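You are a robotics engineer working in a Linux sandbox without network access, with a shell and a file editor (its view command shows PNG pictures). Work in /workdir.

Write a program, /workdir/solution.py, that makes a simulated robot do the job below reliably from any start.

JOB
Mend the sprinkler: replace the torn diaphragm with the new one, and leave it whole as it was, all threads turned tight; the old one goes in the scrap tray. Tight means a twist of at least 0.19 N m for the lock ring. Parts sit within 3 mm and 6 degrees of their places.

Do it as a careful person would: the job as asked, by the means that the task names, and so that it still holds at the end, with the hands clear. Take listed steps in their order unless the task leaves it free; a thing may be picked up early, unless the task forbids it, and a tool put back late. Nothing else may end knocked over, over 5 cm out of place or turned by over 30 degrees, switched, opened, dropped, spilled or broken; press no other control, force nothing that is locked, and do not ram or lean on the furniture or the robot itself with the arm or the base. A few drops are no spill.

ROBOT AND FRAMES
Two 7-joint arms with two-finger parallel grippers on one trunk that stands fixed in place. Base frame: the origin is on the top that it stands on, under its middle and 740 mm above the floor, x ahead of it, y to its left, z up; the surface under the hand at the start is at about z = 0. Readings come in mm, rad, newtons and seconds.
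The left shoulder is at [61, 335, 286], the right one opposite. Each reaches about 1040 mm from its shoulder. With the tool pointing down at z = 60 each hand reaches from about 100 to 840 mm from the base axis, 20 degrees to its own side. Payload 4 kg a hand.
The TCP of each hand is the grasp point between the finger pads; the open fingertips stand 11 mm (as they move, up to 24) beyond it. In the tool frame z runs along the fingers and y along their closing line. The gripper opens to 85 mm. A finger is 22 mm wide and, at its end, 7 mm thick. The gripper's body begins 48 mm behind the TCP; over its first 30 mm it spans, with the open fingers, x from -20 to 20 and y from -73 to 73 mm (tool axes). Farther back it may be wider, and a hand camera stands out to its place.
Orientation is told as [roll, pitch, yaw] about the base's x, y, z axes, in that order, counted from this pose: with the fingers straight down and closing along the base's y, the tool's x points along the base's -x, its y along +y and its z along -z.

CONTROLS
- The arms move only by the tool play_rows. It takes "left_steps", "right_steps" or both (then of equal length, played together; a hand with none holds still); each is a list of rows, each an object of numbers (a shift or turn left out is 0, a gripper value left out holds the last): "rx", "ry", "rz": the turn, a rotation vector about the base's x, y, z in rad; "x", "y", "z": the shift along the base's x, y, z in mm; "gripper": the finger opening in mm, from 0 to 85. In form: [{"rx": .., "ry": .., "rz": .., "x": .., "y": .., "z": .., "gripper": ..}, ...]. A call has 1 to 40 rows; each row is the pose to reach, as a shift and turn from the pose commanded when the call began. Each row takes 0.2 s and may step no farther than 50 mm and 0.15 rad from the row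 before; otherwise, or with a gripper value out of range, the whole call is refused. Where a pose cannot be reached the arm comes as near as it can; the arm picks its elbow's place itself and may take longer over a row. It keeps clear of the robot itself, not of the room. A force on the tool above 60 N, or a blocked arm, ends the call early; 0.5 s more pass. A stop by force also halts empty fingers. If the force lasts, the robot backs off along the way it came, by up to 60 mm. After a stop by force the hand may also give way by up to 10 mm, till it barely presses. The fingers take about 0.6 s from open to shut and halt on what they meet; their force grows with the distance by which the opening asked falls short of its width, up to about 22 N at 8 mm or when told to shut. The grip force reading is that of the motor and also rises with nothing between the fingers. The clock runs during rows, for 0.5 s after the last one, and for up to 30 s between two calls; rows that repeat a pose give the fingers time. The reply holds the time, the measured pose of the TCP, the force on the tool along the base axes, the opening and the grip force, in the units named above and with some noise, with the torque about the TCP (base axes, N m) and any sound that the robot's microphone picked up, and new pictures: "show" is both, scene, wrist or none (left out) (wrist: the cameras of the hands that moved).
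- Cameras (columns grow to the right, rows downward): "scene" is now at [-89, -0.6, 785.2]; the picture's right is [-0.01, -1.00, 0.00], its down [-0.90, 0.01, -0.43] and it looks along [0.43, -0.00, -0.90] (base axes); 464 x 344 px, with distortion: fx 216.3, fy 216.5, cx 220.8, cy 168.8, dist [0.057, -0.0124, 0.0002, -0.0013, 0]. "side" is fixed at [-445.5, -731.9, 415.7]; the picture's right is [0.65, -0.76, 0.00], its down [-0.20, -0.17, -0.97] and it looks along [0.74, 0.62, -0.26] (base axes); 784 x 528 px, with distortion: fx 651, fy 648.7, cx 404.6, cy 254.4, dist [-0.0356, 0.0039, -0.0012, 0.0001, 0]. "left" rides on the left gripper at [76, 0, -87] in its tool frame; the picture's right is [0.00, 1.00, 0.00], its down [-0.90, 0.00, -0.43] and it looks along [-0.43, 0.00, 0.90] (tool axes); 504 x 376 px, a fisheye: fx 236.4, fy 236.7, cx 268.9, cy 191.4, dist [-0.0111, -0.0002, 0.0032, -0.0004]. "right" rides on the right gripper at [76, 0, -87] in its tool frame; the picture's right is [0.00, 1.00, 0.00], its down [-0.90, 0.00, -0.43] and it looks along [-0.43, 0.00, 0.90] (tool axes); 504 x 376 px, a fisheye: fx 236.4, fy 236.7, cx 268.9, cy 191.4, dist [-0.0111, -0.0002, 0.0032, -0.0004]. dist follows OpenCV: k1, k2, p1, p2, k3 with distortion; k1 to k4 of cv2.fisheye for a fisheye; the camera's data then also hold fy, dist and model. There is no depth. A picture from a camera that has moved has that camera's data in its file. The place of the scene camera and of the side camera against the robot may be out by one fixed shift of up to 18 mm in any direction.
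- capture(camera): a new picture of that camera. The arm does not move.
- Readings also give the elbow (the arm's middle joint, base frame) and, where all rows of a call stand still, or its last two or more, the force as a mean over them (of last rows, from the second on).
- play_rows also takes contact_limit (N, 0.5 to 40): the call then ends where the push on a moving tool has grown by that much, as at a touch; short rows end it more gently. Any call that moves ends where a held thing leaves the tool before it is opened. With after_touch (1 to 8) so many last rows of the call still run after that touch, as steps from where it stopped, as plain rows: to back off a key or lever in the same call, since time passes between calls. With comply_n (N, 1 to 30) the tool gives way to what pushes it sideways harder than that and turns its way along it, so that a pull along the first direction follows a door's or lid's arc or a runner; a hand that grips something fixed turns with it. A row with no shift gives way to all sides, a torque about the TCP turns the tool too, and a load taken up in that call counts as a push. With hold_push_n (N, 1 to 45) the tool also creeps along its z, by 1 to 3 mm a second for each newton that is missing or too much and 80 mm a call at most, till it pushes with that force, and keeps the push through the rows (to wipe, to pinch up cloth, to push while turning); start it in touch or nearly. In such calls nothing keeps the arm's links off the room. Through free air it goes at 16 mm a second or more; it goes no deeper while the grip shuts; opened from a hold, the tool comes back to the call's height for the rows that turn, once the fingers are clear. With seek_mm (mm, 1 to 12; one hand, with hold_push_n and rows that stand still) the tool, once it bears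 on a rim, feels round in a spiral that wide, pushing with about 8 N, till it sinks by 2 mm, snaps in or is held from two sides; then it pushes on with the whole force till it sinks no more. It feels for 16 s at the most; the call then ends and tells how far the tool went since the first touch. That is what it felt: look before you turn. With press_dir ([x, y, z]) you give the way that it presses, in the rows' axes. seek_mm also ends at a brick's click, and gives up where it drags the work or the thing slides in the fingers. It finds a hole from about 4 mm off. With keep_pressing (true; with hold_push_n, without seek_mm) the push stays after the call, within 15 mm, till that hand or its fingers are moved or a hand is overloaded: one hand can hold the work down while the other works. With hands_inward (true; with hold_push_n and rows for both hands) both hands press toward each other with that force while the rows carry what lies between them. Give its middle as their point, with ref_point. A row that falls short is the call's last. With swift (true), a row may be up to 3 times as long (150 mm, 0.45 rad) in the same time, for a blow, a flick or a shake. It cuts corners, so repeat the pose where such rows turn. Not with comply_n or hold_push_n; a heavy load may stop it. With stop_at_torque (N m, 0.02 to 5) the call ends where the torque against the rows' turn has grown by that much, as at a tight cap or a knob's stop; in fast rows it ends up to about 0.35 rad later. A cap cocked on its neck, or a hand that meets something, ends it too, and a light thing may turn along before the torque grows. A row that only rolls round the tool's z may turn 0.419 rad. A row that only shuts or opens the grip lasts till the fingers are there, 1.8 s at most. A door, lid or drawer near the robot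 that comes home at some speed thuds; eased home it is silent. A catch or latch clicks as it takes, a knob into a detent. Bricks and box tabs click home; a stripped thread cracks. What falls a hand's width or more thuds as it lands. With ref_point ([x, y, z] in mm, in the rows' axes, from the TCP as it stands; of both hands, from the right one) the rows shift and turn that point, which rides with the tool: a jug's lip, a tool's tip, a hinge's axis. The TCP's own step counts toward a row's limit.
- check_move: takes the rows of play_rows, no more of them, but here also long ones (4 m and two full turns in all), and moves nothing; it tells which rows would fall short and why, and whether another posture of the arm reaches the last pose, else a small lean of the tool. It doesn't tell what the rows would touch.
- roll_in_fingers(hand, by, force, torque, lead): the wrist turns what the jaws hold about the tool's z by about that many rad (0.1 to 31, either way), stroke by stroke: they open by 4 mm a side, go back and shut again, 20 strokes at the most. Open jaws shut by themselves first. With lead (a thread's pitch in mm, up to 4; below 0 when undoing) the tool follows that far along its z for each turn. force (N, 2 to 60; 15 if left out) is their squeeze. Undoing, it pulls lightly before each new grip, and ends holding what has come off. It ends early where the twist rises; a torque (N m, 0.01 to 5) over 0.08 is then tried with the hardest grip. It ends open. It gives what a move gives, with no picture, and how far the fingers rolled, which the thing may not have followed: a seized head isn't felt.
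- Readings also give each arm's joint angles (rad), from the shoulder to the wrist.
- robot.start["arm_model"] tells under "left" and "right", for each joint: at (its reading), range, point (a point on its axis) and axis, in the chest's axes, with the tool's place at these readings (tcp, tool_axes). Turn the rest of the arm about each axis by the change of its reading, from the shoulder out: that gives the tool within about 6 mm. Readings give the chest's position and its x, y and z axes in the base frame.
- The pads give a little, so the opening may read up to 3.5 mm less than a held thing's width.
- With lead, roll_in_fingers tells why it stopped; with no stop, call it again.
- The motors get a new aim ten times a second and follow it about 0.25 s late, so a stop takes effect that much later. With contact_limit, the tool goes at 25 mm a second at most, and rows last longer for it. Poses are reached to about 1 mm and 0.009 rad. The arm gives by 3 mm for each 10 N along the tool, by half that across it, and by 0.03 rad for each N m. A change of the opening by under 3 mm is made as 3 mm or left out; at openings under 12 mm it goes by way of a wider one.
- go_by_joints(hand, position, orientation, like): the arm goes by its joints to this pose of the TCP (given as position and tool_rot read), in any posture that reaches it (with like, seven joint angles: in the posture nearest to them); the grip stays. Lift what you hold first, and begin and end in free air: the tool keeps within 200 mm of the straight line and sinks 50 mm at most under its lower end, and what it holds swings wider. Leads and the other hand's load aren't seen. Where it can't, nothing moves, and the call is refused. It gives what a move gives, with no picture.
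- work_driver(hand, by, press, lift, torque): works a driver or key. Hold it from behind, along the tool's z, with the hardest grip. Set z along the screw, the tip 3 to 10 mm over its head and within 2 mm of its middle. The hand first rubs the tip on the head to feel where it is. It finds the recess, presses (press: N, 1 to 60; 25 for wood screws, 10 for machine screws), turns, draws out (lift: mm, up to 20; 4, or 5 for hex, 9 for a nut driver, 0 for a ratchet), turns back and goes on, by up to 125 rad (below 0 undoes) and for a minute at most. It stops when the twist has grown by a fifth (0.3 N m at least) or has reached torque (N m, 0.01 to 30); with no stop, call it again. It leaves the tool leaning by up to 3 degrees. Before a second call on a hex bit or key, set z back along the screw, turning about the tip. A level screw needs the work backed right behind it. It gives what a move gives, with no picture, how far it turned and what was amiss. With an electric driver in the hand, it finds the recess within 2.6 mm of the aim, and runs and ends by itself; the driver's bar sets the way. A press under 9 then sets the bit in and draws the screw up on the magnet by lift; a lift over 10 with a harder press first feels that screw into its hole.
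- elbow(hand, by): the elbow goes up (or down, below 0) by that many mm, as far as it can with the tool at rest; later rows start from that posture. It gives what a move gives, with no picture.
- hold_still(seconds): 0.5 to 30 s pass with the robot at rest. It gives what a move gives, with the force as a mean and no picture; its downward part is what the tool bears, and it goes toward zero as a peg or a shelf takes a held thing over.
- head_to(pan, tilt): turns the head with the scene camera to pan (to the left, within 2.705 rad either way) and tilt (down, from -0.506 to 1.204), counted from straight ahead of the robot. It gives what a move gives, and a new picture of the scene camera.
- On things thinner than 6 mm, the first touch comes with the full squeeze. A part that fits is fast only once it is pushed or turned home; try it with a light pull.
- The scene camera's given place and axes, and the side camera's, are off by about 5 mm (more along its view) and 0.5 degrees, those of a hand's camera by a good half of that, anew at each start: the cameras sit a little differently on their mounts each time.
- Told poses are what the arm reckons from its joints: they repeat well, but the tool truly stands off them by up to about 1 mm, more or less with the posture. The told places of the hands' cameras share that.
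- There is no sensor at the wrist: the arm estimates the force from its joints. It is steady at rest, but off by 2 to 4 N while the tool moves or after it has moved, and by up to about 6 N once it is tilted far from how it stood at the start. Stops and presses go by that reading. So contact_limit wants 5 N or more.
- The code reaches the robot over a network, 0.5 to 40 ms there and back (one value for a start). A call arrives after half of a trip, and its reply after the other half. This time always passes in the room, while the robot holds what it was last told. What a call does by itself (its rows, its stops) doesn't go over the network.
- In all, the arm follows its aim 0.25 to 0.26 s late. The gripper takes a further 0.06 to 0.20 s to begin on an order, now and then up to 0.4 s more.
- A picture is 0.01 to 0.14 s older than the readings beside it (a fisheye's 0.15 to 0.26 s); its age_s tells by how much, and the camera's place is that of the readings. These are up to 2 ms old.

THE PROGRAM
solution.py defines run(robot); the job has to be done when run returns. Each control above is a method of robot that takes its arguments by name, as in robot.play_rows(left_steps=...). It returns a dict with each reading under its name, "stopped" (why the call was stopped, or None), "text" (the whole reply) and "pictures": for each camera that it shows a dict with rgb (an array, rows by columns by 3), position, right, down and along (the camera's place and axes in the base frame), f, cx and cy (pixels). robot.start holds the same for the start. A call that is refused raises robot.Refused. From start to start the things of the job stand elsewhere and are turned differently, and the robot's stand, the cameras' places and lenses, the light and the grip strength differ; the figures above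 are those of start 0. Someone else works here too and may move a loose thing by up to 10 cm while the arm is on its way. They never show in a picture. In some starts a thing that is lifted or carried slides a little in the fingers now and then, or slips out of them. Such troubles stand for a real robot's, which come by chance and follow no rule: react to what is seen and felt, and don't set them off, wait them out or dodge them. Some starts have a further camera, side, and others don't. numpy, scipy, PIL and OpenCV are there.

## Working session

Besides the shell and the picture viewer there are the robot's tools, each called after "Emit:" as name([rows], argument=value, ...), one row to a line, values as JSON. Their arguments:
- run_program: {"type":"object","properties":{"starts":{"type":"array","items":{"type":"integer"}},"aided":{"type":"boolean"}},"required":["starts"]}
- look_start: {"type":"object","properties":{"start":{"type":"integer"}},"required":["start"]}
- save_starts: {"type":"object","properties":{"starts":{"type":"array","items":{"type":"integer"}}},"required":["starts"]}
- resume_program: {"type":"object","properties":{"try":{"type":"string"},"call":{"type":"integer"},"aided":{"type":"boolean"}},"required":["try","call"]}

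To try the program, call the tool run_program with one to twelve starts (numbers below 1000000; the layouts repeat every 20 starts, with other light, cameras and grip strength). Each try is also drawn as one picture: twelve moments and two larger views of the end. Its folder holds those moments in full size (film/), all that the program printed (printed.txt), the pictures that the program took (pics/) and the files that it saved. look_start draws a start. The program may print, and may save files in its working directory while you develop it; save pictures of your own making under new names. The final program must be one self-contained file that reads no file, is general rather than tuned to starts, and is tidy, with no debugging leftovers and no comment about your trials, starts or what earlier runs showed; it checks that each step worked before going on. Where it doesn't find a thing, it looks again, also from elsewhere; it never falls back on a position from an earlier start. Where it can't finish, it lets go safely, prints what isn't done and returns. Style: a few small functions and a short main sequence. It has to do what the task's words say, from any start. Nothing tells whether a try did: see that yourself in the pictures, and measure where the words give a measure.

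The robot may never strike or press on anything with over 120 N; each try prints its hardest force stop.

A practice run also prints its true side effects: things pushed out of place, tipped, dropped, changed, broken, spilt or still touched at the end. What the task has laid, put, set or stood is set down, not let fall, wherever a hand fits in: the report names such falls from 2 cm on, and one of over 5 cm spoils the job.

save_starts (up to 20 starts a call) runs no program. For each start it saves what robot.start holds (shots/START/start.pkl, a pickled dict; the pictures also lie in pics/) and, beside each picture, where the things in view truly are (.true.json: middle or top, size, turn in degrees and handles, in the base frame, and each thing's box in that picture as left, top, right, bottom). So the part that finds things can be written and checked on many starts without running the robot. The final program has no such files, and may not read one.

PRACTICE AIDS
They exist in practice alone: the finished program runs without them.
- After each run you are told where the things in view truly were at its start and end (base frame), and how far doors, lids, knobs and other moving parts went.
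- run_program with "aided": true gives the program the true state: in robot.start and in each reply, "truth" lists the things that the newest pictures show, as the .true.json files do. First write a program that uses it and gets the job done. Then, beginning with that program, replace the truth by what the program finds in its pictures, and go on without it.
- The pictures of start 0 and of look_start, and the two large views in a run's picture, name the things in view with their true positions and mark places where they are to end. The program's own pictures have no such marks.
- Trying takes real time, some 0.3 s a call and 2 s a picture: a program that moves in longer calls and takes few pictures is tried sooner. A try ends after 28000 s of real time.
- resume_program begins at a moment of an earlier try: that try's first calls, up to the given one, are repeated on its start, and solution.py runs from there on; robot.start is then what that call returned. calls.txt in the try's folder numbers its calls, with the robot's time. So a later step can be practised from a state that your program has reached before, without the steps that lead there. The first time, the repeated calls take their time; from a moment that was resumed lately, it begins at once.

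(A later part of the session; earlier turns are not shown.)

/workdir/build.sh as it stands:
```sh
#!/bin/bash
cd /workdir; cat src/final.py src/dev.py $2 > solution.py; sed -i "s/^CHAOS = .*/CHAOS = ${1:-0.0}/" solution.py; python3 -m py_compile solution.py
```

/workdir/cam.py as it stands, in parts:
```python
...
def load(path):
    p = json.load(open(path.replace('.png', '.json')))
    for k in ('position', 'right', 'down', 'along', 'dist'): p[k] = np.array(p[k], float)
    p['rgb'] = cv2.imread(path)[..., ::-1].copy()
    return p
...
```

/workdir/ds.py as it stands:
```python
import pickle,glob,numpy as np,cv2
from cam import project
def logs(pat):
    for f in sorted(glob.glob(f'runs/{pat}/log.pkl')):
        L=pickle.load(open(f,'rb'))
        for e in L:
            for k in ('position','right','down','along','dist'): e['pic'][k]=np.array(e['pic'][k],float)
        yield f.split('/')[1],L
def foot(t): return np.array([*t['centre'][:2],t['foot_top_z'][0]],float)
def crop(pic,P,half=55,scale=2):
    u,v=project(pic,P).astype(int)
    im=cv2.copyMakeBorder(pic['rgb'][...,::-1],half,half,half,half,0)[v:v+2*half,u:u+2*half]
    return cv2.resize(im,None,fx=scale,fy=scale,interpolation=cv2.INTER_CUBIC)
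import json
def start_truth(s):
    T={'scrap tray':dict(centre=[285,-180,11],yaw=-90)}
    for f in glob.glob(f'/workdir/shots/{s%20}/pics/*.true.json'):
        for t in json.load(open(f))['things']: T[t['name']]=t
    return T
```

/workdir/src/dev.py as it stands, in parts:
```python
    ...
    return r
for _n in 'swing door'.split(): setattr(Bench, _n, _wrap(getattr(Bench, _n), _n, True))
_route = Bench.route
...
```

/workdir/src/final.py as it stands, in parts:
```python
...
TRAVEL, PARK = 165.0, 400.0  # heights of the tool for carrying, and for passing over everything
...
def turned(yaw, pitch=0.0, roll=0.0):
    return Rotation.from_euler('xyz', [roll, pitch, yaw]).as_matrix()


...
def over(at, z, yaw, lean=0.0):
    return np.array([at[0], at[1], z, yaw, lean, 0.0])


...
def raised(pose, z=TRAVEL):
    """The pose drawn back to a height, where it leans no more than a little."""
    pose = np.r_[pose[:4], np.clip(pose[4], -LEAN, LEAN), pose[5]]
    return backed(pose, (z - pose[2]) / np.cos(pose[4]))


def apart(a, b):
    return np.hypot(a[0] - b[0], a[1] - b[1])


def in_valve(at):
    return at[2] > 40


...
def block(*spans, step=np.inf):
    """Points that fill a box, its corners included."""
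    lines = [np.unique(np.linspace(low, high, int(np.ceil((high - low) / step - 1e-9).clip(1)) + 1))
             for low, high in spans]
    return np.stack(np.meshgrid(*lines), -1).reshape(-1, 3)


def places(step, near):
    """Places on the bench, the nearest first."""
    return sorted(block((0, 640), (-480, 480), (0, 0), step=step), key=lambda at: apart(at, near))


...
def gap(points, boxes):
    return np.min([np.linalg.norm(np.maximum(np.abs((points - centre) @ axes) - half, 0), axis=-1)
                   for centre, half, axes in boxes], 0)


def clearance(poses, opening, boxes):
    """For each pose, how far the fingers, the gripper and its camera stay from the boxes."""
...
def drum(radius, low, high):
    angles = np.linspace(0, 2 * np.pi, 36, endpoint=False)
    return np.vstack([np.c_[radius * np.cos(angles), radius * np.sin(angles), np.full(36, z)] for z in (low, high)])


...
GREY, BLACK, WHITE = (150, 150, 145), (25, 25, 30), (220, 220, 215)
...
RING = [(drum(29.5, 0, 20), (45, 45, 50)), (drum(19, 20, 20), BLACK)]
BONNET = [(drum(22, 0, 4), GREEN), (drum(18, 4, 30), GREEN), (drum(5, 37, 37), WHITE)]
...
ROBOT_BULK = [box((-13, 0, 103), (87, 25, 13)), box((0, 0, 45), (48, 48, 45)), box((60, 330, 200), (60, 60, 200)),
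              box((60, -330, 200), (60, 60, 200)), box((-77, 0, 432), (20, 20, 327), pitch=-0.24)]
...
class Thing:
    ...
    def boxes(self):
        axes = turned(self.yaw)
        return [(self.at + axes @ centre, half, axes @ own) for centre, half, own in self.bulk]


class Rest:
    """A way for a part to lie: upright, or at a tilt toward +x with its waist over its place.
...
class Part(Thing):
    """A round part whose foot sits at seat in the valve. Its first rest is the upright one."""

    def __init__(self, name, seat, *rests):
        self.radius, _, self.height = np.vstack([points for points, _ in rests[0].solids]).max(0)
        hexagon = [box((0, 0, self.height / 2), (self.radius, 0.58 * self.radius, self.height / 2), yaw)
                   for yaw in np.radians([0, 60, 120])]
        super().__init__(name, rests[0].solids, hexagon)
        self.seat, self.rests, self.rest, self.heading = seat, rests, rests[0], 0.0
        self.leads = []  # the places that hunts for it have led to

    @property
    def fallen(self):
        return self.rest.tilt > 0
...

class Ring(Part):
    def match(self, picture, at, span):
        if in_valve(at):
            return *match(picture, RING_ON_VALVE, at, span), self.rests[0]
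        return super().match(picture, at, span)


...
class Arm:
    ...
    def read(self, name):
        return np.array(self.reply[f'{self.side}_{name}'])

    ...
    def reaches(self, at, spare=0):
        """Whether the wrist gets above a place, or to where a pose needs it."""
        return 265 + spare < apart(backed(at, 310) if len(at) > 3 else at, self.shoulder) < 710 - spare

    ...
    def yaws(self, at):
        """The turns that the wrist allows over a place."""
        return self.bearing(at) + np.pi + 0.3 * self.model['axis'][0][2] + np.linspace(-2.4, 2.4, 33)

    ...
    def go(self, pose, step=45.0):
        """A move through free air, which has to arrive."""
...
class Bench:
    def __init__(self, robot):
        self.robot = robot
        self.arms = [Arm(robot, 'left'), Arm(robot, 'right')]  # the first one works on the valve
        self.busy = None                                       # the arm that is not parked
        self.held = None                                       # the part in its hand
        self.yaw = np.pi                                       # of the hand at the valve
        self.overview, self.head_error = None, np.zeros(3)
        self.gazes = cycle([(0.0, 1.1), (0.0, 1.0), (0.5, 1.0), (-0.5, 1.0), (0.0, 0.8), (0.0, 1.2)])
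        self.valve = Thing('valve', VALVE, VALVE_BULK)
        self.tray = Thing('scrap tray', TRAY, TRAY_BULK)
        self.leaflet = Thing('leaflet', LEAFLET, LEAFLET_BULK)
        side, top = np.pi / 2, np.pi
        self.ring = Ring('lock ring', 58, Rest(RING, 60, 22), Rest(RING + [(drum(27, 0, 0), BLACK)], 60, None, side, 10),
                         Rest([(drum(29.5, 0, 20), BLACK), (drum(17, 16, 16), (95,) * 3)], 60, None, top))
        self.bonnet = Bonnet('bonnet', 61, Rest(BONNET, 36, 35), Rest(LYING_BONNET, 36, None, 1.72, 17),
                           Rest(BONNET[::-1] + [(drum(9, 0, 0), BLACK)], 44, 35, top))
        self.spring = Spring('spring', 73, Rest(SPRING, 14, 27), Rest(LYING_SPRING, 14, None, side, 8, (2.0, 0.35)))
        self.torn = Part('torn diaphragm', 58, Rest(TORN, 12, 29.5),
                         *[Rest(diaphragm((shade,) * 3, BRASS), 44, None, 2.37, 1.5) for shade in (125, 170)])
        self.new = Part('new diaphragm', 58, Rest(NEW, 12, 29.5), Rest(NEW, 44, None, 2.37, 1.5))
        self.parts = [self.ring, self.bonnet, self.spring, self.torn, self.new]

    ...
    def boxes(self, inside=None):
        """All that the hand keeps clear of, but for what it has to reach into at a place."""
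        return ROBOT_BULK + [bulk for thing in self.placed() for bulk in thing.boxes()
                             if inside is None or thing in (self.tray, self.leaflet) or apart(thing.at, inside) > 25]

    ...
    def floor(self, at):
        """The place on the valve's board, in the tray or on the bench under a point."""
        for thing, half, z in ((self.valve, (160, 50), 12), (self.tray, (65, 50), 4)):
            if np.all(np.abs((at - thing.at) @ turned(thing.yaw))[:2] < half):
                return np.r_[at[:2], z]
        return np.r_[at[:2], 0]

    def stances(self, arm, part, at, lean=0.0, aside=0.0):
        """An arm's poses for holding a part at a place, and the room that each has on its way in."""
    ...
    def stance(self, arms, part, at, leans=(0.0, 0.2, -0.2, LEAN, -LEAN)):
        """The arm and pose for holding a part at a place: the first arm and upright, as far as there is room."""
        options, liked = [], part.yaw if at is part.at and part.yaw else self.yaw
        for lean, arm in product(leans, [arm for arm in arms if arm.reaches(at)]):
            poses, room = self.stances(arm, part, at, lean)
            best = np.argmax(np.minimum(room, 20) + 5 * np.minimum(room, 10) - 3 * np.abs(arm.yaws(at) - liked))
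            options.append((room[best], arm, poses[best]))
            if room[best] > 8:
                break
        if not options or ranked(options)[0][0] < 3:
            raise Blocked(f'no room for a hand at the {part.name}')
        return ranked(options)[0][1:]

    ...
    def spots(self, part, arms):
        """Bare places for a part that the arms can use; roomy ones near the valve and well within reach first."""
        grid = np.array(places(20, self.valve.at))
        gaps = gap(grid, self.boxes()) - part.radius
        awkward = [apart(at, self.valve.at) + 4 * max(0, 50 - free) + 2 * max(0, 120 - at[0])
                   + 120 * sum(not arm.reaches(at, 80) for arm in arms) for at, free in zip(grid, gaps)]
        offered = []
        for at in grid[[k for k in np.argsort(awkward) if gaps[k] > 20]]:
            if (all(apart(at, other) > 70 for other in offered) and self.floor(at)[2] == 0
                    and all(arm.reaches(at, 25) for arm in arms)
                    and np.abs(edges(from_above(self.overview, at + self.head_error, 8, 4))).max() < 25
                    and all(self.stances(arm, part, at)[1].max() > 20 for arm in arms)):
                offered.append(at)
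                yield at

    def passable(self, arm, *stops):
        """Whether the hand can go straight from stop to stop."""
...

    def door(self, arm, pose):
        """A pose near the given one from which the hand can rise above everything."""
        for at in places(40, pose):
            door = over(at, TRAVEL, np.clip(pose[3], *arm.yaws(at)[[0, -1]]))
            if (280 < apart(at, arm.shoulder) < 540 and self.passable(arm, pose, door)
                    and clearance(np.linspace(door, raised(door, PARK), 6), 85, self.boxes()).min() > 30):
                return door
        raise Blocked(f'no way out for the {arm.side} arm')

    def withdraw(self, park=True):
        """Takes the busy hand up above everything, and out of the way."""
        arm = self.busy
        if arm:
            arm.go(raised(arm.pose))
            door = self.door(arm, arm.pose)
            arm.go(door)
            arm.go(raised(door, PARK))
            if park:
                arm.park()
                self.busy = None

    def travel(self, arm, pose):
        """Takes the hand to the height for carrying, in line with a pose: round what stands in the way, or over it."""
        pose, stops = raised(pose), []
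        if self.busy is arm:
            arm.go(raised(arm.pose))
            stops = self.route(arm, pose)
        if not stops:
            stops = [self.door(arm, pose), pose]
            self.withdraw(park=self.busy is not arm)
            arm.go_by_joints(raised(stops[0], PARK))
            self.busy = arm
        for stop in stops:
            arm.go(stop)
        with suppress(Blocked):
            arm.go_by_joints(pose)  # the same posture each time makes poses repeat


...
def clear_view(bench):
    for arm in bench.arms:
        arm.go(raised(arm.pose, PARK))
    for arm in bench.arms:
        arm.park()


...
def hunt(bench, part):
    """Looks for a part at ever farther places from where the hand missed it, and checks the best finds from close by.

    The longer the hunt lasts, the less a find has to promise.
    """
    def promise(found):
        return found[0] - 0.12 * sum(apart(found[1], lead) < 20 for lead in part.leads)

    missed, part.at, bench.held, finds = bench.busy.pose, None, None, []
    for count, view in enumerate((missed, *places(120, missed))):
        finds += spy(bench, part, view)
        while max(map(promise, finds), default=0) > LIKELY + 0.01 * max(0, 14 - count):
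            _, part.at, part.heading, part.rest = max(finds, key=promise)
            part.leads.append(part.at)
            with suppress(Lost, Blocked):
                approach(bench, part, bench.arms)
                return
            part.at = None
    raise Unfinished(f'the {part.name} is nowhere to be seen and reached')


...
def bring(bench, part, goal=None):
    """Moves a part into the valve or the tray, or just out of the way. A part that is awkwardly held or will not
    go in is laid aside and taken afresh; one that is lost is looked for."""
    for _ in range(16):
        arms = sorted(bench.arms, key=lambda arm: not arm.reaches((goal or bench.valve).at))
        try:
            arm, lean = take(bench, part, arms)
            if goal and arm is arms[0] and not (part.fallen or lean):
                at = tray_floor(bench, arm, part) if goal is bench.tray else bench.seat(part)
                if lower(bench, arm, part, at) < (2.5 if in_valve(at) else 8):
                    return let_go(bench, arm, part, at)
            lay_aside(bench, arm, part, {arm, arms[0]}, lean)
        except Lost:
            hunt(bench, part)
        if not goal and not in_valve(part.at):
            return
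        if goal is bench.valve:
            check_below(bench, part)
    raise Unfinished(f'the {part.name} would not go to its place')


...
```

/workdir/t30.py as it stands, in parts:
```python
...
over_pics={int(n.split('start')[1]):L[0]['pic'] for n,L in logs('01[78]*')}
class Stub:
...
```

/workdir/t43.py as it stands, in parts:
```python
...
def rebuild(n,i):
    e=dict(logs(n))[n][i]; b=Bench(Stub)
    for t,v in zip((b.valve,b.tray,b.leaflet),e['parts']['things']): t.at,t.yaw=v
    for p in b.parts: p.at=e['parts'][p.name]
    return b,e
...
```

```bash
cd /workdir && cat t10.py && cat t30.py && grep -v " ok" o30a.txt o30b.txt | cut -c1-200 | head
```

```text
# offline planning check with a stub robot
import pickle,sys,time,numpy as np
from ds import start_truth, logs
exec(open('src/final.py').read())
np.set_printoptions(precision=1,suppress=True,linewidth=200)
over_pics={int(n.split('start')[1]):L[0]['pic'] for n,L in logs('01[78]*')}
class Stub:
    class Refused(Exception): pass
def fake_follow(self,pose):
    self.pose=np.array(pose,float); self.reply=dict(self.reply); self.reply[self.side+'_position']=pose[:3]; return False
def mv(self,pose,step=45,**o):
    if 'contact_limit' in o and o['contact_limit']==6: pose=backed(pose,6)
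    return fake_follow(self,pose)
Arm.move=mv; Arm.go_by_joints=lambda s,p: fake_follow(s,p)
def gr(s,o): s.reply=dict(s.reply); s.reply[s.side+'_width']=o
Arm.grip=gr; Arm.clasp=lambda s,w=None: gr(s,w or s.read('width'))
sight=lambda bench,arm,part,pose: part.at
tray_floor=lambda b,arm,part: b.tray.at+[0,0,4]
_route=Bench.route
def rt(s,arm,g):
    r=_route(s,arm,g)
    if len(r)>1: out.append('via%s'%r[0][[0,1,3]])
    return r
Bench.route=rt
_lower=lower
def lower(b,arm,part,at,lean=0.):
    if at[2]<2: out.append('%s:%s%s%s'%(arm.side[0],part.name[:3],at[:2].astype(int).tolist(),' lean%.2f'%lean if lean else ''))
    return _lower(b,arm,part,at,lean)
import os
def tipmap(b):
    arm=b.arms[0]; keep=b.new.at; b.new.at=None
    for lean in (0.95,-0.75):
        out.append('\n   %.2f:'%lean+' '.join('%d'%(b.stances(arm,b.new,at,lean)[1]>8).sum() for at in islice(b.spots(b.new,[arm]),12)))
    b.new.at=keep
for st in map(int,sys.argv[1:] or range(20)):
    r=Stub(); r.start=pickle.load(open(f'shots/{st}/start.pkl','rb')); T=start_truth(st); b=Bench(r); out=[]; t0=time.time()
    for th,n in ((b.valve,'lock ring'),(b.tray,'scrap tray'),(b.leaflet,'leaflet'),(b.new,'diaphragm')):
        th.at=np.r_[T[n]['centre'][:2],0.]; th.yaw=np.radians(T[n]['yaw']) if th is not b.new else 0
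    b.overview=over_pics.get(st) or dict(over_pics[0],rgb=np.zeros((344,464,3),np.uint8))
    try:
        clear_view(b)
        b.arms.sort(key=lambda arm: [not arm.reaches(thing.at) for thing in b.placed() if thing is not b.leaflet])
        arm,seat=b.arms[0],b.seat(b.ring); b.yaw=arm.yaws(seat).mean(); b.yaw=b.stance([arm],b.ring,seat,[0.])[1][3]
        out.append('%s %s'%(arm.side,np.array(b.swing(arm,b.ring,seat,b.yaw))-b.yaw))
        for p in b.parts[:-1]: p.at=b.seat(p)
        for a in ((b.ring,),(b.bonnet,),(b.spring,),(b.torn,b.tray),(b.new,b.valve),(b.spring,b.valve),(b.bonnet,b.valve),(b.ring,b.valve)):
            bring(b,*a)
            if a[0] is b.torn and os.environ.get('TIP'): tipmap(b); break
        b.withdraw()
    except Unfinished as e: out.append('FAIL %s'%e)
    print(st,*out,'%.0fs'%(time.time()-t0))
# offline planning check with a stub robot
import pickle,sys,time,numpy as np
from ds import start_truth, logs
exec(open('src/final.py').read())
np.set_printoptions(precision=1,suppress=True,linewidth=200)
over_pics={int(n.split('start')[1]):L[0]['pic'] for n,L in logs('01[78]*')}
class Stub:
    class Refused(Exception): pass
def fake_follow(self,pose):
    self.pose=np.array(pose,float); self.reply=dict(self.reply); self.reply[self.side+'_position']=pose[:3]; return False
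def mv(self,pose,step=45,**o):
    if 'contact_limit' in o and o['contact_limit']==6: pose=backed(pose,6)
    return fake_follow(self,pose)
Arm.move=mv; Arm.go_by_joints=lambda s,p: fake_follow(s,p)
def gr(s,o): s.reply=dict(s.reply); s.reply[s.side+'_width']=o
Arm.grip=gr; Arm.clasp=lambda s,w=None: gr(s,w or s.read('width'))
sight=lambda bench,arm,part,pose: part.at
tray_floor=lambda b,arm,part: b.tray.at+[0,0,4]
_route=Bench.route
def rt(s,arm,g):
    r=_route(s,arm,g)
    if len(r)>1: out.append('via%s'%r[0][[0,1,3]])
    return r
Bench.route=rt
_lower=lower
def lower(b,arm,part,at,lean=0.):
    if at[2]<2: out.append('%s:%s%s%s'%(arm.side[0],part.name[:3],at[:2].astype(int).tolist(),' lean%.2f'%lean if lean else ''))
    return _lower(b,arm,part,at,lean)
import os
def tipmap(b):
    arm=b.arms[0]; keep=b.new.at; b.new.at=None
    for lean in (0.95,-0.75):
        out.append('\n   %.2f:'%lean+' '.join('%d'%(b.stances(arm,b.new,at,lean)[1]>8).sum() for at in islice(b.spots(b.new,[arm]),12)))
    b.new.at=keep

REL=[]
for s in range(20):
    T=start_truth(s); v=T['lock ring']; c=np.r_[v['centre'][:2],0.]; y=np.radians(v['yaw'])
    REL.append({n:((np.r_[T[n]['centre'][:2],0.]-c)@turned(y),np.radians(T[n]['yaw'])-y) for n in('scrap tray','leaflet','diaphragm')})
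def layout(seed):
    rng=np.random.default_rng(seed)
    while True:
        r=Stub(); r.start=pickle.load(open(f'shots/{rng.integers(20)}/start.pkl','rb')); b=Bench(r)
        if rng.random()<.8: b.valve.at,b.valve.yaw=np.array([rng.choice([110,160,210,260,310,360]),rng.choice([-30,20,70,120,170]),0.]),-np.pi/2
        else: b.valve.at,b.valve.yaw=np.array([rng.choice([370,420,470]),rng.choice([-10,40,90,140]),0.]),np.pi
        for th,n,j in ((b.tray,'scrap tray',0),(b.leaflet,'leaflet',20),(b.new,'diaphragm',40)):
            p,y=REL[rng.integers(20)][n]; th.at=b.valve.at+turned(b.valve.yaw)@(p+np.r_[rng.uniform(-j,j,2),0]); th.yaw=b.valve.yaw+y if th is not b.new else 0
        ring=drum(22,5,5)+b.new.at; tr=block((-65,65),(-50,50),(10,10),step=10)@turned(b.tray.yaw).T+b.tray.at
        if gap(ring,b.valve.boxes()+b.tray.boxes()+b.leaflet.boxes()+ROBOT_BULK).min()>12 and b.floor(b.new.at)[2]==0 and gap(tr,b.leaflet.boxes()).min()>10 and b.new.at[0]>20 and apart(b.new.at,(0,0))>95: return b
if __name__=='__main__':
  for st in range(int(sys.argv[1]),int(sys.argv[2])):
    b=layout(st); out=[]; t0=time.time(); desc=' '.join('%s'%t.at[:2].astype(int) for t in (b.valve,b.tray,b.leaflet,b.new))
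    b.overview=dict(over_pics[0],rgb=np.zeros((344,464,3),np.uint8))
    try:
        clear_view(b)
        b.arms.sort(key=lambda arm: [not arm.reaches(thing.at) for thing in b.placed() if thing is not b.leaflet])
        arm,seat=b.arms[0],b.seat(b.ring); b.yaw=arm.yaws(seat).mean(); b.yaw=b.stance([arm],b.ring,seat,[0.])[1][3]
        sw=np.array(b.swing(arm,b.ring,seat,b.yaw)); desc+=' %s %.1f'%(arm.side,sw[1]-sw[0])
        for p in b.parts[:-1]: p.at=b.seat(p)
        for a in ((b.ring,),(b.bonnet,),(b.spring,),(b.torn,b.tray),(b.new,b.valve),(b.spring,b.valve),(b.bonnet,b.valve),(b.ring,b.valve)):
            bring(b,*a)
        b.withdraw(); print(st,'ok',desc,'NARROW' if sw[1]-sw[0]<.5 else '',flush=True)
    except Unfinished as e: print(st,'FAIL',desc,e,*[o for o in out if 'via' not in o],flush=True)
o30a.txt:49 FAIL [360 -30] [ 445 -257] [630 126] [ 257 -371] left 3.0 no room for a hand at the new diaphragm l:loc[220, -20] l:bon[240, -120] l:spr[460, 0]
o30b.txt:72 FAIL [360 -30] [ 435 -296] [653   0] [ 267 -370] right 3.0 no room for a hand at the new diaphragm r:loc[220, -20] r:bon[480, -40] r:spr[480, 60]
o30b.txt:100 FAIL [360 -30] [ 485 -230] [586  74] [ 269 -363] left 3.0 no room for a hand at the new diaphragm l:loc[220, -20] l:bon[240, -120] l:spr[260, -220]
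o30b.txt:101 FAIL [310 -30] [ 435 -230] [641 -48] [ 231 -360] left 3.0 no room for a hand at the new diaphragm l:loc[180, -40] l:bon[440, -20] l:spr[420, 60]
```

```bash
cd /workdir && cp src/final.py src/final_v2.py && cat > t44.py <<'E'
# planning after a fall: a part lies at a random place; can it be fetched and fitted?
import t30,collections
from t30 import *
def sg(bench,arm,part,pose):
    if getattr(part,'put',0): part.rest=part.rests[0]
t30.sight=sg
_lg=t30.let_go
def lg(b,arm,part,at): part.put=1; _lg(b,arm,part,at)
t30.let_go=lg; t30.check_below=lambda b,p:None
C=collections.Counter()
for seed in range(int(sys.argv[1]),int(sys.argv[2])):
    rng=np.random.default_rng(seed); st=seed%20
    r=Stub(); r.start=pickle.load(open(f'shots/{st}/start.pkl','rb')); T=start_truth(st); b=Bench(r); t30.out=out=[]; t0=time.time()
    for th,n in ((b.valve,'lock ring'),(b.tray,'scrap tray'),(b.leaflet,'leaflet')):
        th.at=np.r_[T[n]['centre'][:2],0.]; th.yaw=np.radians(T[n]['yaw'])
    b.overview=dict(over_pics[0],rgb=np.zeros((344,464,3),np.uint8)); clear_view(b)
    b.arms.sort(key=lambda arm: [not arm.reaches(p) for p in (b.valve.at,b.tray.at,np.r_[T['diaphragm']['centre'][:2],0])])
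    arm,seat=b.arms[0],b.seat(b.ring); b.yaw=arm.yaws(seat).mean(); pose=b.stance([arm],b.ring,seat,[0.])[1]; b.yaw=pose[3]; b.travel(arm,pose)
    spots=list(islice(b.spots(b.spring,[arm]),4)); part=[b.spring,b.spring,b.bonnet,b.ring,b.new][rng.integers(5)]
    while True:
        at=b.valve.at+rng.uniform()*(spots[rng.integers(4)]-b.valve.at)+np.r_[rng.normal(0,60,2),0]; at=b.floor(at)
        if gap(at[None]+[0,0,at[2]*0+12],[x for x in b.boxes() if x[1][2]!=6])[0]>part.radius and at[0]>-150: break
    part.at=at; part.rest=part.rests[1 if part is not b.ring else 0]; part.heading=rng.uniform(0,6.28)
    try:
        t30.bring(b,part,b.valve); b.withdraw(); res='ok'
    except Unfinished as e: res=str(e)
    C[res]+=1
    if res!='ok' or time.time()-t0>40: print(seed,part.name,at.astype(int),'%.1f'%part.heading,'gap %.0f'%gap(at[None]+[0,0,12],[x for x in b.boxes(at) if x[1][2]!=6])[0],res,'%.0fs'%(time.time()-t0),flush=True)
print(C)
E
(timeout 560 python3 t44.py 0 50 > o44a.txt &); timeout 560 python3 t44.py 50 100 > o44b.txt; sleep 5; cat o44a.txt o44b.txt
```

```text
0 new diaphragm [224  48   0] 4.2 gap 34 no room for a hand at the new diaphragm 5s
2 new diaphragm [212 114   0] 1.7 gap 28 no room for a hand at the new diaphragm 3s
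12 lock ring [150 -50   0] 2.2 gap 36 no room for a hand at the lock ring 2s
22 lock ring [105 -33   0] 2.9 gap 30 no room for a hand at the lock ring 1s
23 spring [ 442 -163    0] 4.1 gap 23 no room for a hand at the spring 2s
30 spring [297 160  12] 2.5 gap 13 no room for a hand at the spring 2s
34 spring [519 148   0] 3.0 gap 11 no room for a hand at the spring 2s
38 spring [247 -44   0] 5.9 gap 20 no room for a hand at the spring 3s
50 lock ring [320 100   0] 2.5 gap 30 no room for a hand at the lock ring 1s
60 spring [215 -59   0] 5.4 gap 31 no room for a hand at the spring 4s
71 new diaphragm [216  72   0] 1.3 gap 32 no room for a hand at the new diaphragm 3s
94 spring [314 130   0] 2.1 gap 25 no room for a hand at the spring 2s
95 bonnet [496  54   0] 2.6 gap 30 no room for a hand at the bonnet 2s
98 spring [ 49 -82   0] 0.5 gap 34 no room for a hand at the spring 3s
Counter({'ok': 44, 'no room for a hand at the spring': 3, 'no room for a hand at the lock ring': 1, 'no room for a hand at the new diaphragm': 1, 'no room for a hand at the bonnet': 1})
```

```bash
cd /workdir && sleep 20; cat o44a.txt | tail -1; pgrep -f t44.py; cat > t45.py <<'E'
import t30,collections
from t30 import *
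def case(seed):
    rng=np.random.default_rng(seed); st=seed%20
    r=Stub(); r.start=pickle.load(open(f'shots/{st}/start.pkl','rb')); T=start_truth(st); b=Bench(r); t30.out=out=[]; t0=time.time()
    for th,n in ((b.valve,'lock ring'),(b.tray,'scrap tray'),(b.leaflet,'leaflet')):
        th.at=np.r_[T[n]['centre'][:2],0.]; th.yaw=np.radians(T[n]['yaw'])
    b.overview=dict(over_pics[0],rgb=np.zeros((344,464,3),np.uint8)); clear_view(b)
    b.arms.sort(key=lambda arm: [not arm.reaches(p) for p in (b.valve.at,b.tray.at,np.r_[T['diaphragm']['centre'][:2],0])])
    arm,seat=b.arms[0],b.seat(b.ring); b.yaw=arm.yaws(seat).mean(); pose=b.stance([arm],b.ring,seat,[0.])[1]; b.yaw=pose[3]; b.travel(arm,pose)
    spots=list(islice(b.spots(b.spring,[arm]),4)); part=[b.spring,b.spring,b.bonnet,b.ring,b.new][rng.integers(5)]
    while True:
        at=b.valve.at+rng.uniform()*(spots[rng.integers(4)]-b.valve.at)+np.r_[rng.normal(0,60,2),0]; at=b.floor(at)
        if gap(at[None]+[0,0,at[2]*0+12],[x for x in b.boxes() if x[1][2]!=6])[0]>part.radius and at[0]>-150: break
    part.at=at; part.rest=part.rests[1 if part is not b.ring else 0]; part.heading=rng.uniform(0,6.28)
    return b,part
if __name__=='__main__':
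  for seed in (0,2,12,22,23,30,34,38,50,60,71,94,95,98):
    b,p=case(seed); rel=(p.at-b.valve.at)@turned(b.valve.yaw); s='%d %s rel%s dleaf %.0f drobot %.0f'%(seed,p.name[:6],rel[:2].astype(int),gap(p.at[None]+[0,0,5],b.leaflet.boxes())[0],gap(p.at[None]+[0,0,5],ROBOT_BULK)[0])
    for extra in (24,12):
        p.opening=lambda at:p.rest.width+extra
        s+=' | %d:'%extra+' '.join('%.0f'%max(b.stances(a,p,p.at,l*sg,x)[1].max() for a in b.arms for sg in(1,-1) for x in ((0,8,-8) if p.fallen else (0,))) for l in (0,.35,.6,.85))
    print(s,flush=True)
E
python3 t45.py
```

```text
Counter({'ok': 42, 'no room for a hand at the spring': 4, 'no room for a hand at the new diaphragm': 2, 'no room for a hand at the lock ring': 2})
0 new di rel[-28  64] dleaf 53 drobot 174 | 24:0 0 0 0 | 12:0 0 0 0
2 new di rel[-94  52] dleaf 140 drobot 177 | 24:0 0 0 0 | 12:0 0 0 0
12 lock r rel[ 70 -59] dleaf 178 drobot 102 | 24:0 0 0 0 | 12:0 0 0 0
22 lock r rel[ 53 -54] dleaf 246 drobot 58 | 24:0 0 0 0 | 12:0 0 0 0
23 spring rel[-22 203] dleaf 26 drobot 339 | 24:0 0 0 0 | 12:0 0 0 0
30 spring rel[-90  37] dleaf 178 drobot 208 | 24:0 0 0 0 | 12:0 4 4 0
34 spring rel[-28 259] dleaf 15 drobot 417 | 24:0 0 0 0 | 12:0 0 0 0
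38 spring rel[ 14 137] dleaf 24 drobot 195 | 24:0 0 0 0 | 12:0 0 0 0
50 lock r rel[-30  60] dleaf 158 drobot 263 | 24:0 0 0 0 | 12:0 0 0 0
60 spring rel[79 55] dleaf 47 drobot 168 | 24:0 0 0 0 | 12:0 0 0 0
71 new di rel[47 56] dleaf 176 drobot 170 | 24:0 0 0 0 | 12:0 0 0 0
94 spring rel[-10  54] dleaf 177 drobot 240 | 24:0 0 5 0 | 12:0 0 5 0
95 bonnet rel[ 65 236] dleaf 30 drobot 432 | 24:0 0 0 0 | 12:0 0 0 0
98 spring rel[ 52 -60] dleaf 157 drobot 34 | 24:0 0 0 0 | 12:0 0 0 0
```

```bash
cd /workdir && python3 - <<'E'
s=open('src/final.py').read()
def rep(a,b):
    global s
    assert s.count(a)==1,a
    s=s.replace(a,b)
rep('''        gaps = gap(grid, self.boxes()) - part.radius
''','''        gaps = np.minimum(gap(grid, self.boxes()) - part.radius, gap(grid + [0, 0, 95], self.boxes()) - 50)
''')
rep('''    """A round part whose foot sits at seat in the valve. Its first rest is the upright one."""

''','''    """A round part whose foot sits at seat in the valve. Its first rest is the upright one."""

    slack = 2.5  # how much too high the hand may stop when it sets the part on its seat

''')
rep('''class Ring(Part):
''','''class Ring(Part):
    slack = 10.0  # its thread may have taken hold, and screwing it down tells whether it sits

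''')
rep("< (2.5 if in_valve(at) else 8):","< (part.slack if in_valve(at) else 8):")
rep("self.leads = []  # the places that hunts for it have led to","self.leads = []  # the places and rests that hunts for it have led to")
rep("sum(apart(found[1], lead) < 20 for lead in part.leads)","sum(apart(found[1], at) < 20 and found[3] is rest for at, rest in part.leads)")
rep("part.leads.append(part.at)","part.leads.append((part.at, part.rest))")
rep('''        self.ring = Ring('lock ring', 58, Rest(RING, 60, 22), Rest(RING + [(drum(27, 0, 0), BLACK)], 60, None, side, 10),
''','''        self.ring = Ring('lock ring', 58, Rest(RING, 60, 22),
                         Rest(RING + [(drum(27, 0, 0), BLACK)], 60, None, side, 10),
''')
rep('''                           Rest(BONNET[::-1]''','''                             Rest(BONNET[::-1]''')
rep('''    def door(self, arm, pose):
        """A pose near the given one from which the hand can rise above everything."""
        for at in places(40, pose):
            door = over(at, TRAVEL, np.clip(pose[3], *arm.yaws(at)[[0, -1]]))
            if (280 < apart(at, arm.shoulder) < 540 and self.passable(arm, pose, door)
                    and clearance(np.linspace(door, raised(door, PARK), 6), 85, self.boxes()).min() > 30):
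                return door
''','''    def way_out(self, arm, pose):
        """The stops from a pose to one from which the hand can rise above everything."""
        sidesteps = sorted(block((-80, 80), (-80, 80), (0, 0), step=40), key=np.linalg.norm)
        for sidestep, at in product(sidesteps, places(40, pose)):
            stops = [pose + np.r_[sidestep, 0, 0, 0], over(at, TRAVEL, np.clip(pose[3], *arm.yaws(at)[[0, -1]]))]
            if (280 < apart(at, arm.shoulder) < 540 and self.passable(arm, pose, *stops)
                    and clearance(np.linspace(stops[1], raised(stops[1], PARK), 6), 85, self.boxes()).min() > 30):
                return stops
''')
rep('''            door = self.door(arm, arm.pose)
            arm.go(door)
            arm.go(raised(door, PARK))
''','''            stops = self.way_out(arm, arm.pose)
            for stop in (*stops, raised(stops[-1], PARK)):
                arm.go(stop)
''')
rep("stops = [self.door(arm, pose), pose]","stops = [*self.way_out(arm, pose)[::-1], pose]")
open('src/final.py','w').write(s)
E
sed -i "s/'swing door'/'swing way_out'/" src/dev.py
cat > t46.py <<'E'
from t43 import *
import time
b,e=rebuild('033_start118',12); arm=b.arms[0]; arm.reply=dict(arm.reply,left_width=38.)
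p=raised(np.array([-89.7,-155.79,29.49,1.72,-.35,0])); t=time.time(); print(b.way_out(arm,p),time.time()-t)
E
python3 t46.py
python3 - <<'E'
s=open('/workdir/t10.py').read()
if 'CROSS' not in s:
    s=s.replace("import os\n","""import os
_ap=approach
def approach(b,part,arms): # CROSS
    arm,poses=_ap(b,part,arms)
    if not in_valve(part.at): out.append('x%.1f'%abs(poses[0][3]-poses[-1][3]))
    return arm,poses
""",1)
    open('/workdir/t10.py','w').write(s)
E
cd /workdir; (python3 t10.py 0 1 2 3 4 5 6 7 8 9 > o10a.txt &); python3 t10.py 10 11 12 13 14 15 16 17 18 19 > o10b.txt; sleep 15; cat o10a.txt o10b.txt | sed 's/via\[[^]]*\]/v/g'
```

```text
[array([-122.35, -164.71,  165.  ,    1.72,   -0.35,    0.  ]), array([   0.  , -120.  ,  165.  ,    1.72,    0.  ,    0.  ])] 11.945010900497437
0 left [-1.5  1.5] l:loc[420, -180] v v l:bon[40, -160] l:spr[200, -220] x0.2 x0.6 x1.5 v x1.5 v 3s
1 left [-1.5  1.5] l:loc[400, 120] l:bon[400, 240] l:spr[380, 40] x1.5 x1.5 x1.5 x1.5 2s
2 left [-1.5  1.5] l:loc[280, 20] l:bon[280, -60] l:spr[280, 120] v x0.2 x1.5 x1.5 x1.5 2s
3 right [-1.5  1.5] r:loc[420, 180] r:bon[320, 160] r:spr[500, -60] x1.5 x1.5 x1.5 x1.5 2s
4 left [-1.5  1.5] l:loc[380, 120] l:bon[400, 20] l:spr[380, 200] x0.0 l:new[160, -100] lean0.35 x1.5 x1.5 x1.5 x1.5 3s
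5 left [-1.5  1.5] l:loc[440, 80] l:bon[440, 200] l:spr[180, 0] x1.5 x1.5 x1.5 x1.5 2s
6 right [-1.5  1.5] r:loc[280, 160] r:bon[260, 60] r:spr[280, 260] x0.4 l:new[420, -60] x1.5 v x1.5 x1.2 x0.3 3s
7 left [-1.5  1.5] l:loc[300, 80] l:bon[280, -20] l:spr[320, 180] x1.5 x1.5 x1.5 x1.5 2s
8 left [-1.5  1.5] l:loc[400, 100] l:bon[380, 200] l:spr[160, -20] x1.5 x0.1 x1.5 x1.5 2s
9 left [-1.5  1.5] l:loc[180, 0] l:bon[420, 200] l:spr[200, -80] x1.5 x1.5 x1.5 x1.3 3s
10 left [-1.5  1.5] l:loc[400, 60] l:bon[380, 160] l:spr[160, -20] x1.5 x0.1 x1.5 x1.5 2s
11 right [-1.5  1.5] r:loc[300, 120] r:bon[280, 220] r:spr[280, 20] x0.1 l:new[340, 40] x1.5 x1.5 x1.5 x1.5 3s
12 left [-1.5  1.5] l:loc[80, -140] l:bon[220, -240] l:spr[300, 100] x0.0 r:new[460, -200] lean0.35 v x1.5 v x0.3 x1.5 x1.5 4s
13 left [-1.5  1.5] l:loc[360, 120] l:bon[340, -60] l:spr[380, 40] x0.0 x1.5 x1.5 x1.5 2s
14 left [-1.5  1.5] l:loc[380, 60] l:bon[400, 260] l:spr[160, -20] x1.5 x1.5 x1.5 x1.5 2s
15 left [-1.5  1.5] l:loc[380, 100] l:bon[380, 200] l:spr[160, -20] x1.5 x1.5 x1.5 x1.5 2s
16 left [-0.3  0.4] l:loc[240, 20] l:bon[220, -60] l:spr[260, 100] x0.3 x1.5 x1.5 x1.5 3s
17 right [-1.5  1.5] r:loc[340, 120] r:bon[80, 160] v v r:spr[380, 200] x1.5 x1.0 v x1.5 v x1.5 3s
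18 left [-0.6  0.3] l:loc[360, -220] v v l:bon[0, -140] l:spr[460, -220] v v v x0.0 v x1.5 v x1.5 v x1.5 v 15s
19 left [-1.5  1.5] l:loc[220, -240] l:bon[320, 0] l:spr[460, -140] x1.5 x1.5 x1.5 x1.5 3s
```

```bash
cd /workdir && python3 - <<'E'
s=open('src/final.py').read()
def rep(a,b):
    global s
    assert s.count(a)==1,a
    s=s.replace(a,b)
rep('''        for at in grid[[k for k in np.argsort(awkward) if gaps[k] > 20]]:
''','''        for share, at in product((0.6, 0.0), grid[[k for k in np.argsort(awkward) if gaps[k] > 20]]):
''')
rep('''all(self.stances(arm, part, at)[1].max() > 20 for arm in arms)''','''all(np.mean(self.stances(arm, part, at)[1] > 20) > share for arm in arms)''')
open('src/final.py','w').write(s)
E
(python3 t10.py 0 1 2 3 4 5 6 7 8 9 > o10a.txt &); python3 t10.py 10 11 12 13 14 15 16 17 18 19 > o10b.txt; sleep 15; cat o10a.txt o10b.txt | sed 's/via\[[^]]*\]/v/g'
```

```text
0 left [-1.5  1.5] l:loc[420, -180] v v l:bon[40, -160] l:spr[600, 140] x0.2 v x1.5 x1.5 v x1.5 v 167s
1 left [-1.5  1.5] l:loc[400, 120] l:bon[400, 240] l:spr[260, -140] x1.5 x1.5 x1.5 x1.5 4s
2 left [-1.5  1.5] l:loc[280, 140] l:bon[280, -40] l:spr[420, 380] v x0.2 x0.6 x1.5 x1.5 7s
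3 right [-1.5  1.5] r:loc[420, 180] r:bon[320, 160] r:spr[560, -80] x1.5 x1.5 x1.5 x1.5 3s
4 left [-1.5  1.5] l:loc[180, -120] l:bon[380, 200] l:spr[380, 40] x0.0 l:new[400, 100] lean0.35 x1.5 x1.5 x1.5 x1.5 6s
5 left [-1.5  1.5] l:loc[440, 80] l:bon[440, 200] l:spr[240, -180] x1.5 x1.5 x1.5 x1.5 5s
6 right [-1.5  1.5] r:loc[420, -80] r:bon[280, 200] r:spr[280, 300] x0.4 l:new[400, -180] x1.5 x1.5 x1.5 x1.5 9s
7 left [-1.5  1.5] l:loc[300, 80] l:bon[280, -20] l:spr[320, 180] x1.5 x1.5 x1.5 x1.5 3s
8 left [-1.5  1.5] l:loc[400, 100] l:bon[380, 200] l:spr[140, -100] x1.5 x1.5 x1.5 x1.5 3s
9 left [-1.5  1.5] l:loc[220, -160] l:bon[420, 220] l:spr[320, -200] x1.5 x1.5 x1.5 x1.5 6s
10 left [-1.5  1.5] l:loc[400, 60] l:bon[380, 160] l:spr[400, 260] x1.5 x1.5 x1.5 x1.5 3s
11 right [-1.5  1.5] r:loc[300, 120] r:bon[280, 220] r:spr[280, 20] x0.1 l:new[340, 40] x1.5 x1.5 x1.5 x1.5 2s
12 left [-1.5  1.5] l:loc[80, -140] l:bon[220, -240] l:spr[460, -200] v v x0.0 r:new[640, 20] lean0.35 v x1.5 FAIL no way out for the left arm 111s
13 left [-1.5  1.5] l:loc[360, -60] l:bon[360, 120] l:spr[120, -160] x0.0 x1.5 x1.5 x1.5 3s
14 left [-1.5  1.5] l:loc[400, 260] l:bon[380, 60] l:spr[160, -100] x1.5 x1.5 x1.5 x1.5 3s
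15 left [-1.5  1.5] l:loc[260, -160] l:bon[380, 60] l:spr[360, 220] x1.5 x1.5 x1.5 x1.5 6s
16 left [-0.3  0.4] l:loc[240, 20] l:bon[420, 300] v v l:spr[240, -320] x0.3 x1.5 v x1.5 v x1.5 7s
17 right [-1.5  1.5] r:loc[80, 140] v v r:bon[340, 120] r:spr[460, -60] x1.5 x1.2 x1.5 v x1.5 v 4s
18 left [-0.6  0.3] l:loc[380, -240] v v l:bon[400, 400] l:spr[480, -200] v v v x0.0 v v x1.5 v x1.5 v x1.5 v 76s
19 left [-1.5  1.5] l:loc[220, -260] l:bon[460, -140] l:spr[640, 220] x1.5 x1.5 x1.5 x1.5 73s
```

```bash
cd /workdir && python3 - <<'E'
s=open('src/final.py').read()
def rep(a,b):
    global s
    assert s.count(a)==1,a
    s=s.replace(a,b)
rep('''        for share, at in product((0.6, 0.0), grid[[k for k in np.argsort(awkward) if gaps[k] > 20]]):
''','''        for at in grid[[k for k in np.argsort(awkward) if gaps[k] > 20]]:
''')
rep('''all(np.mean(self.stances(arm, part, at)[1] > 20) > share for arm in arms)''','''all(self.stances(arm, part, at)[1].max() > 20 for arm in arms)''')
open('src/final.py','w').write(s)
E
sed 's#src/final.py#src/final_v2.py#' t10.py > t10old.py
(python3 t10old.py 0 1 2 3 4 5 6 7 8 9 > o10a.txt &); python3 t10old.py 10 11 12 13 14 15 16 17 18 19 > o10b.txt; sleep 5; cat o10a.txt o10b.txt | sed 's/via\[[^]]*\]/v/g'
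```

```text
0 left [-1.5  1.5] l:loc[420, -160] v v l:bon[40, -120] l:spr[200, -220] x0.2 x0.6 x1.5 v x1.4 v 5s
1 left [-1.5  1.5] l:loc[400, 120] l:bon[400, 240] l:spr[380, 40] x1.5 x1.5 x1.5 x1.5 3s
2 left [-1.5  1.5] l:loc[280, 20] l:bon[280, -60] l:spr[180, -220] v x0.2 x0.8 x1.5 x1.5 3s
3 right [-1.5  1.5] r:loc[420, 180] r:bon[320, 160] r:spr[460, -60] x1.5 x0.2 x1.5 x1.5 3s
4 left [-1.5  1.5] l:loc[380, 120] l:bon[400, 20] l:spr[400, 200] x0.0 l:new[140, -60] lean0.35 x0.3 x1.5 x1.5 x1.5 4s
5 left [-1.5  1.5] l:loc[440, 60] l:bon[440, 180] l:spr[200, 0] x1.5 x1.5 x1.5 x1.5 3s
6 right [-1.5  1.5] r:loc[280, 160] r:bon[260, 60] r:spr[280, 260] x0.4 l:new[420, -40] x1.0 v x1.5 x1.2 x0.3 4s
7 left [-1.5  1.5] l:loc[300, 80] l:bon[280, -20] l:spr[320, 180] x1.5 x1.5 x1.5 x1.5 3s
8 left [-1.5  1.5] l:loc[400, 100] l:bon[380, 200] l:spr[160, -20] x1.5 x0.1 x1.5 x1.5 2s
9 left [-1.5  1.5] l:loc[180, 0] l:bon[420, 200] l:spr[220, -140] x1.5 x1.5 x1.5 x1.3 4s
10 left [-1.5  1.5] l:loc[400, 60] l:bon[380, 160] l:spr[160, -20] x1.5 x0.1 x1.5 x1.5 3s
11 right [-1.5  1.5] r:loc[300, 120] r:bon[280, 220] r:spr[280, 20] x0.1 l:new[340, 40] x1.5 x1.5 x1.5 x1.5 3s
12 left [-1.5  1.5] l:loc[200, -240] l:bon[100, -120] l:spr[300, 80] x0.0 r:new[460, -180] lean0.35 v x1.5 v x0.2 x1.5 x1.4 5s
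13 left [-1.5  1.5] l:loc[360, 120] l:bon[340, -60] l:spr[380, 40] x0.0 x1.5 x1.5 x1.5 3s
14 left [-1.5  1.5] l:loc[380, 60] l:bon[400, 260] l:spr[160, -20] x1.5 x1.5 x1.5 x1.5 3s
15 left [-1.5  1.5] l:loc[380, 100] l:bon[380, 200] l:spr[160, -20] x1.5 x1.5 x1.5 x1.5 3s
16 left [-0.3  0.4] l:loc[240, 20] l:bon[220, -60] l:spr[260, 100] x0.3 x1.5 x1.5 x1.5 4s
17 right [-1.5  1.5] r:loc[340, 120] r:bon[100, 160] v v r:spr[380, 200] x1.5 x1.0 v x1.5 v x1.5 4s
18 left [-0.6  0.3] l:loc[360, -220] v v l:bon[460, -180] v v l:spr[0, -140] v x0.0 v x1.5 v x1.5 v v x1.5 v 23s
19 left [-1.5  1.5] l:loc[200, -240] l:bon[320, 20] l:spr[220, -160] x1.5 x1.0 x1.5 x1.4 4s
```

```bash
cd /workdir && python3 - <<'E'
s=open('src/final.py').read()
def rep(a,b):
    global s
    assert s.count(a)==1,a
    s=s.replace(a,b)
rep('''        gaps = np.minimum(gap(grid, self.boxes()) - part.radius, gap(grid + [0, 0, 95], self.boxes()) - 50)
''','''        gaps = gap(grid, self.boxes()) - part.radius
''')
open('src/final.py','w').write(s)
rep('''            best = np.argmax(np.minimum(room, 20) + 5 * np.minimum(room, 10) - 3 * np.abs(arm.yaws(at) - liked))
''','''            runs = np.cumsum(room < 10)
            sweep = 0 if in_valve(at) else np.minimum(np.bincount(runs)[runs], 14) * (room >= 10)
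            best = np.argmax(np.minimum(room, 20) + 5 * np.minimum(room, 10) + sweep - 3 * np.abs(arm.yaws(at) - liked))
''')
open('src/try.py','w').write(s)
E
sed 's#src/final.py#src/try.py#' t10.py > t10old.py
(python3 t10old.py 0 1 2 3 4 5 6 7 8 9 > o10a.txt &); python3 t10old.py 10 11 12 13 14 15 16 17 18 19 > o10b.txt; sleep 5; cat o10a.txt o10b.txt | sed 's/via\[[^]]*\]/v/g'
```

```text
0 left [-1.5  1.5] l:loc[420, -160] v v l:bon[40, -120] l:spr[200, -220] x0.2 x0.6 x1.5 v x1.4 v 5s
1 left [-1.5  1.5] l:loc[400, 120] l:bon[400, 240] l:spr[380, 40] x1.5 x1.5 x1.5 x1.5 3s
2 left [-1.5  1.5] l:loc[280, 20] l:bon[280, -60] l:spr[180, -220] v x0.2 x0.8 x1.5 x1.5 3s
3 right [-1.5  1.5] r:loc[420, 180] r:bon[320, 160] r:spr[460, -60] x1.5 x1.1 x1.5 x1.5 3s
4 left [-1.5  1.5] l:loc[380, 120] l:bon[400, 20] l:spr[400, 200] x0.0 l:new[140, -60] lean0.35 x1.5 x1.5 x1.5 x1.5 3s
5 left [-1.5  1.5] l:loc[440, 60] l:bon[440, 180] l:spr[200, 0] x1.5 x1.5 x1.5 x1.5 2s
6 right [-1.5  1.5] r:loc[280, 160] r:bon[260, 60] r:spr[280, 260] x0.4 l:new[420, -40] x1.0 v x1.5 x1.2 x1.4 3s
7 left [-1.5  1.5] l:loc[300, 80] l:bon[280, -20] l:spr[320, 180] x1.5 x1.5 x1.5 x1.5 2s
8 left [-1.5  1.5] l:loc[400, 100] l:bon[380, 200] l:spr[160, -20] x1.5 x0.3 x1.5 x1.5 2s
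9 left [-1.5  1.5] l:loc[180, 0] l:bon[420, 200] l:spr[220, -140] x1.5 x1.5 x1.5 x1.3 3s
10 left [-1.5  1.5] l:loc[400, 60] l:bon[380, 160] l:spr[160, -20] x1.5 x0.3 x1.5 x1.5 3s
11 right [-1.5  1.5] r:loc[300, 120] r:bon[280, 220] r:spr[280, 20] x0.1 l:new[340, 40] x1.5 x1.5 x1.5 x1.5 3s
12 left [-1.5  1.5] l:loc[200, -240] l:bon[100, -120] l:spr[300, 80] x0.0 r:new[460, -180] lean0.35 v x1.5 v x0.2 x1.5 x1.4 4s
13 left [-1.5  1.5] l:loc[360, 120] l:bon[340, -60] l:spr[380, 40] x1.2 x1.5 x1.5 x1.5 2s
14 left [-1.5  1.5] l:loc[380, 60] l:bon[400, 260] l:spr[160, -20] x1.5 x1.5 x1.5 x1.5 3s
15 left [-1.5  1.5] l:loc[380, 100] l:bon[380, 200] l:spr[160, -20] x1.5 x1.5 x1.5 x1.5 3s
16 left [-0.3  0.4] l:loc[240, 20] l:bon[220, -60] l:spr[260, 100] x0.3 x1.5 x1.5 x1.5 3s
17 right [-1.5  1.5] r:loc[340, 120] r:bon[100, 160] v v r:spr[380, 200] x1.5 x1.0 v x1.5 v x1.5 3s
18 left [-0.6  0.3] l:loc[360, -220] v v l:bon[460, -180] v v l:spr[0, -140] v x0.0 v x1.5 v x1.5 v v x1.5 v 22s
19 left [-1.5  1.5] l:loc[200, -240] l:bon[320, 20] l:spr[220, -160] x1.5 x1.0 x1.5 x1.4 4s
```

```bash
cd /workdir && rm src/try.py t10old.py; awk 'length>120{print FILENAME": "FNR}' src/final.py; diff src/final_v2.py src/final.py | grep -c '^[<>]'; ./build.sh && echo built
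```

```text
40
built
```

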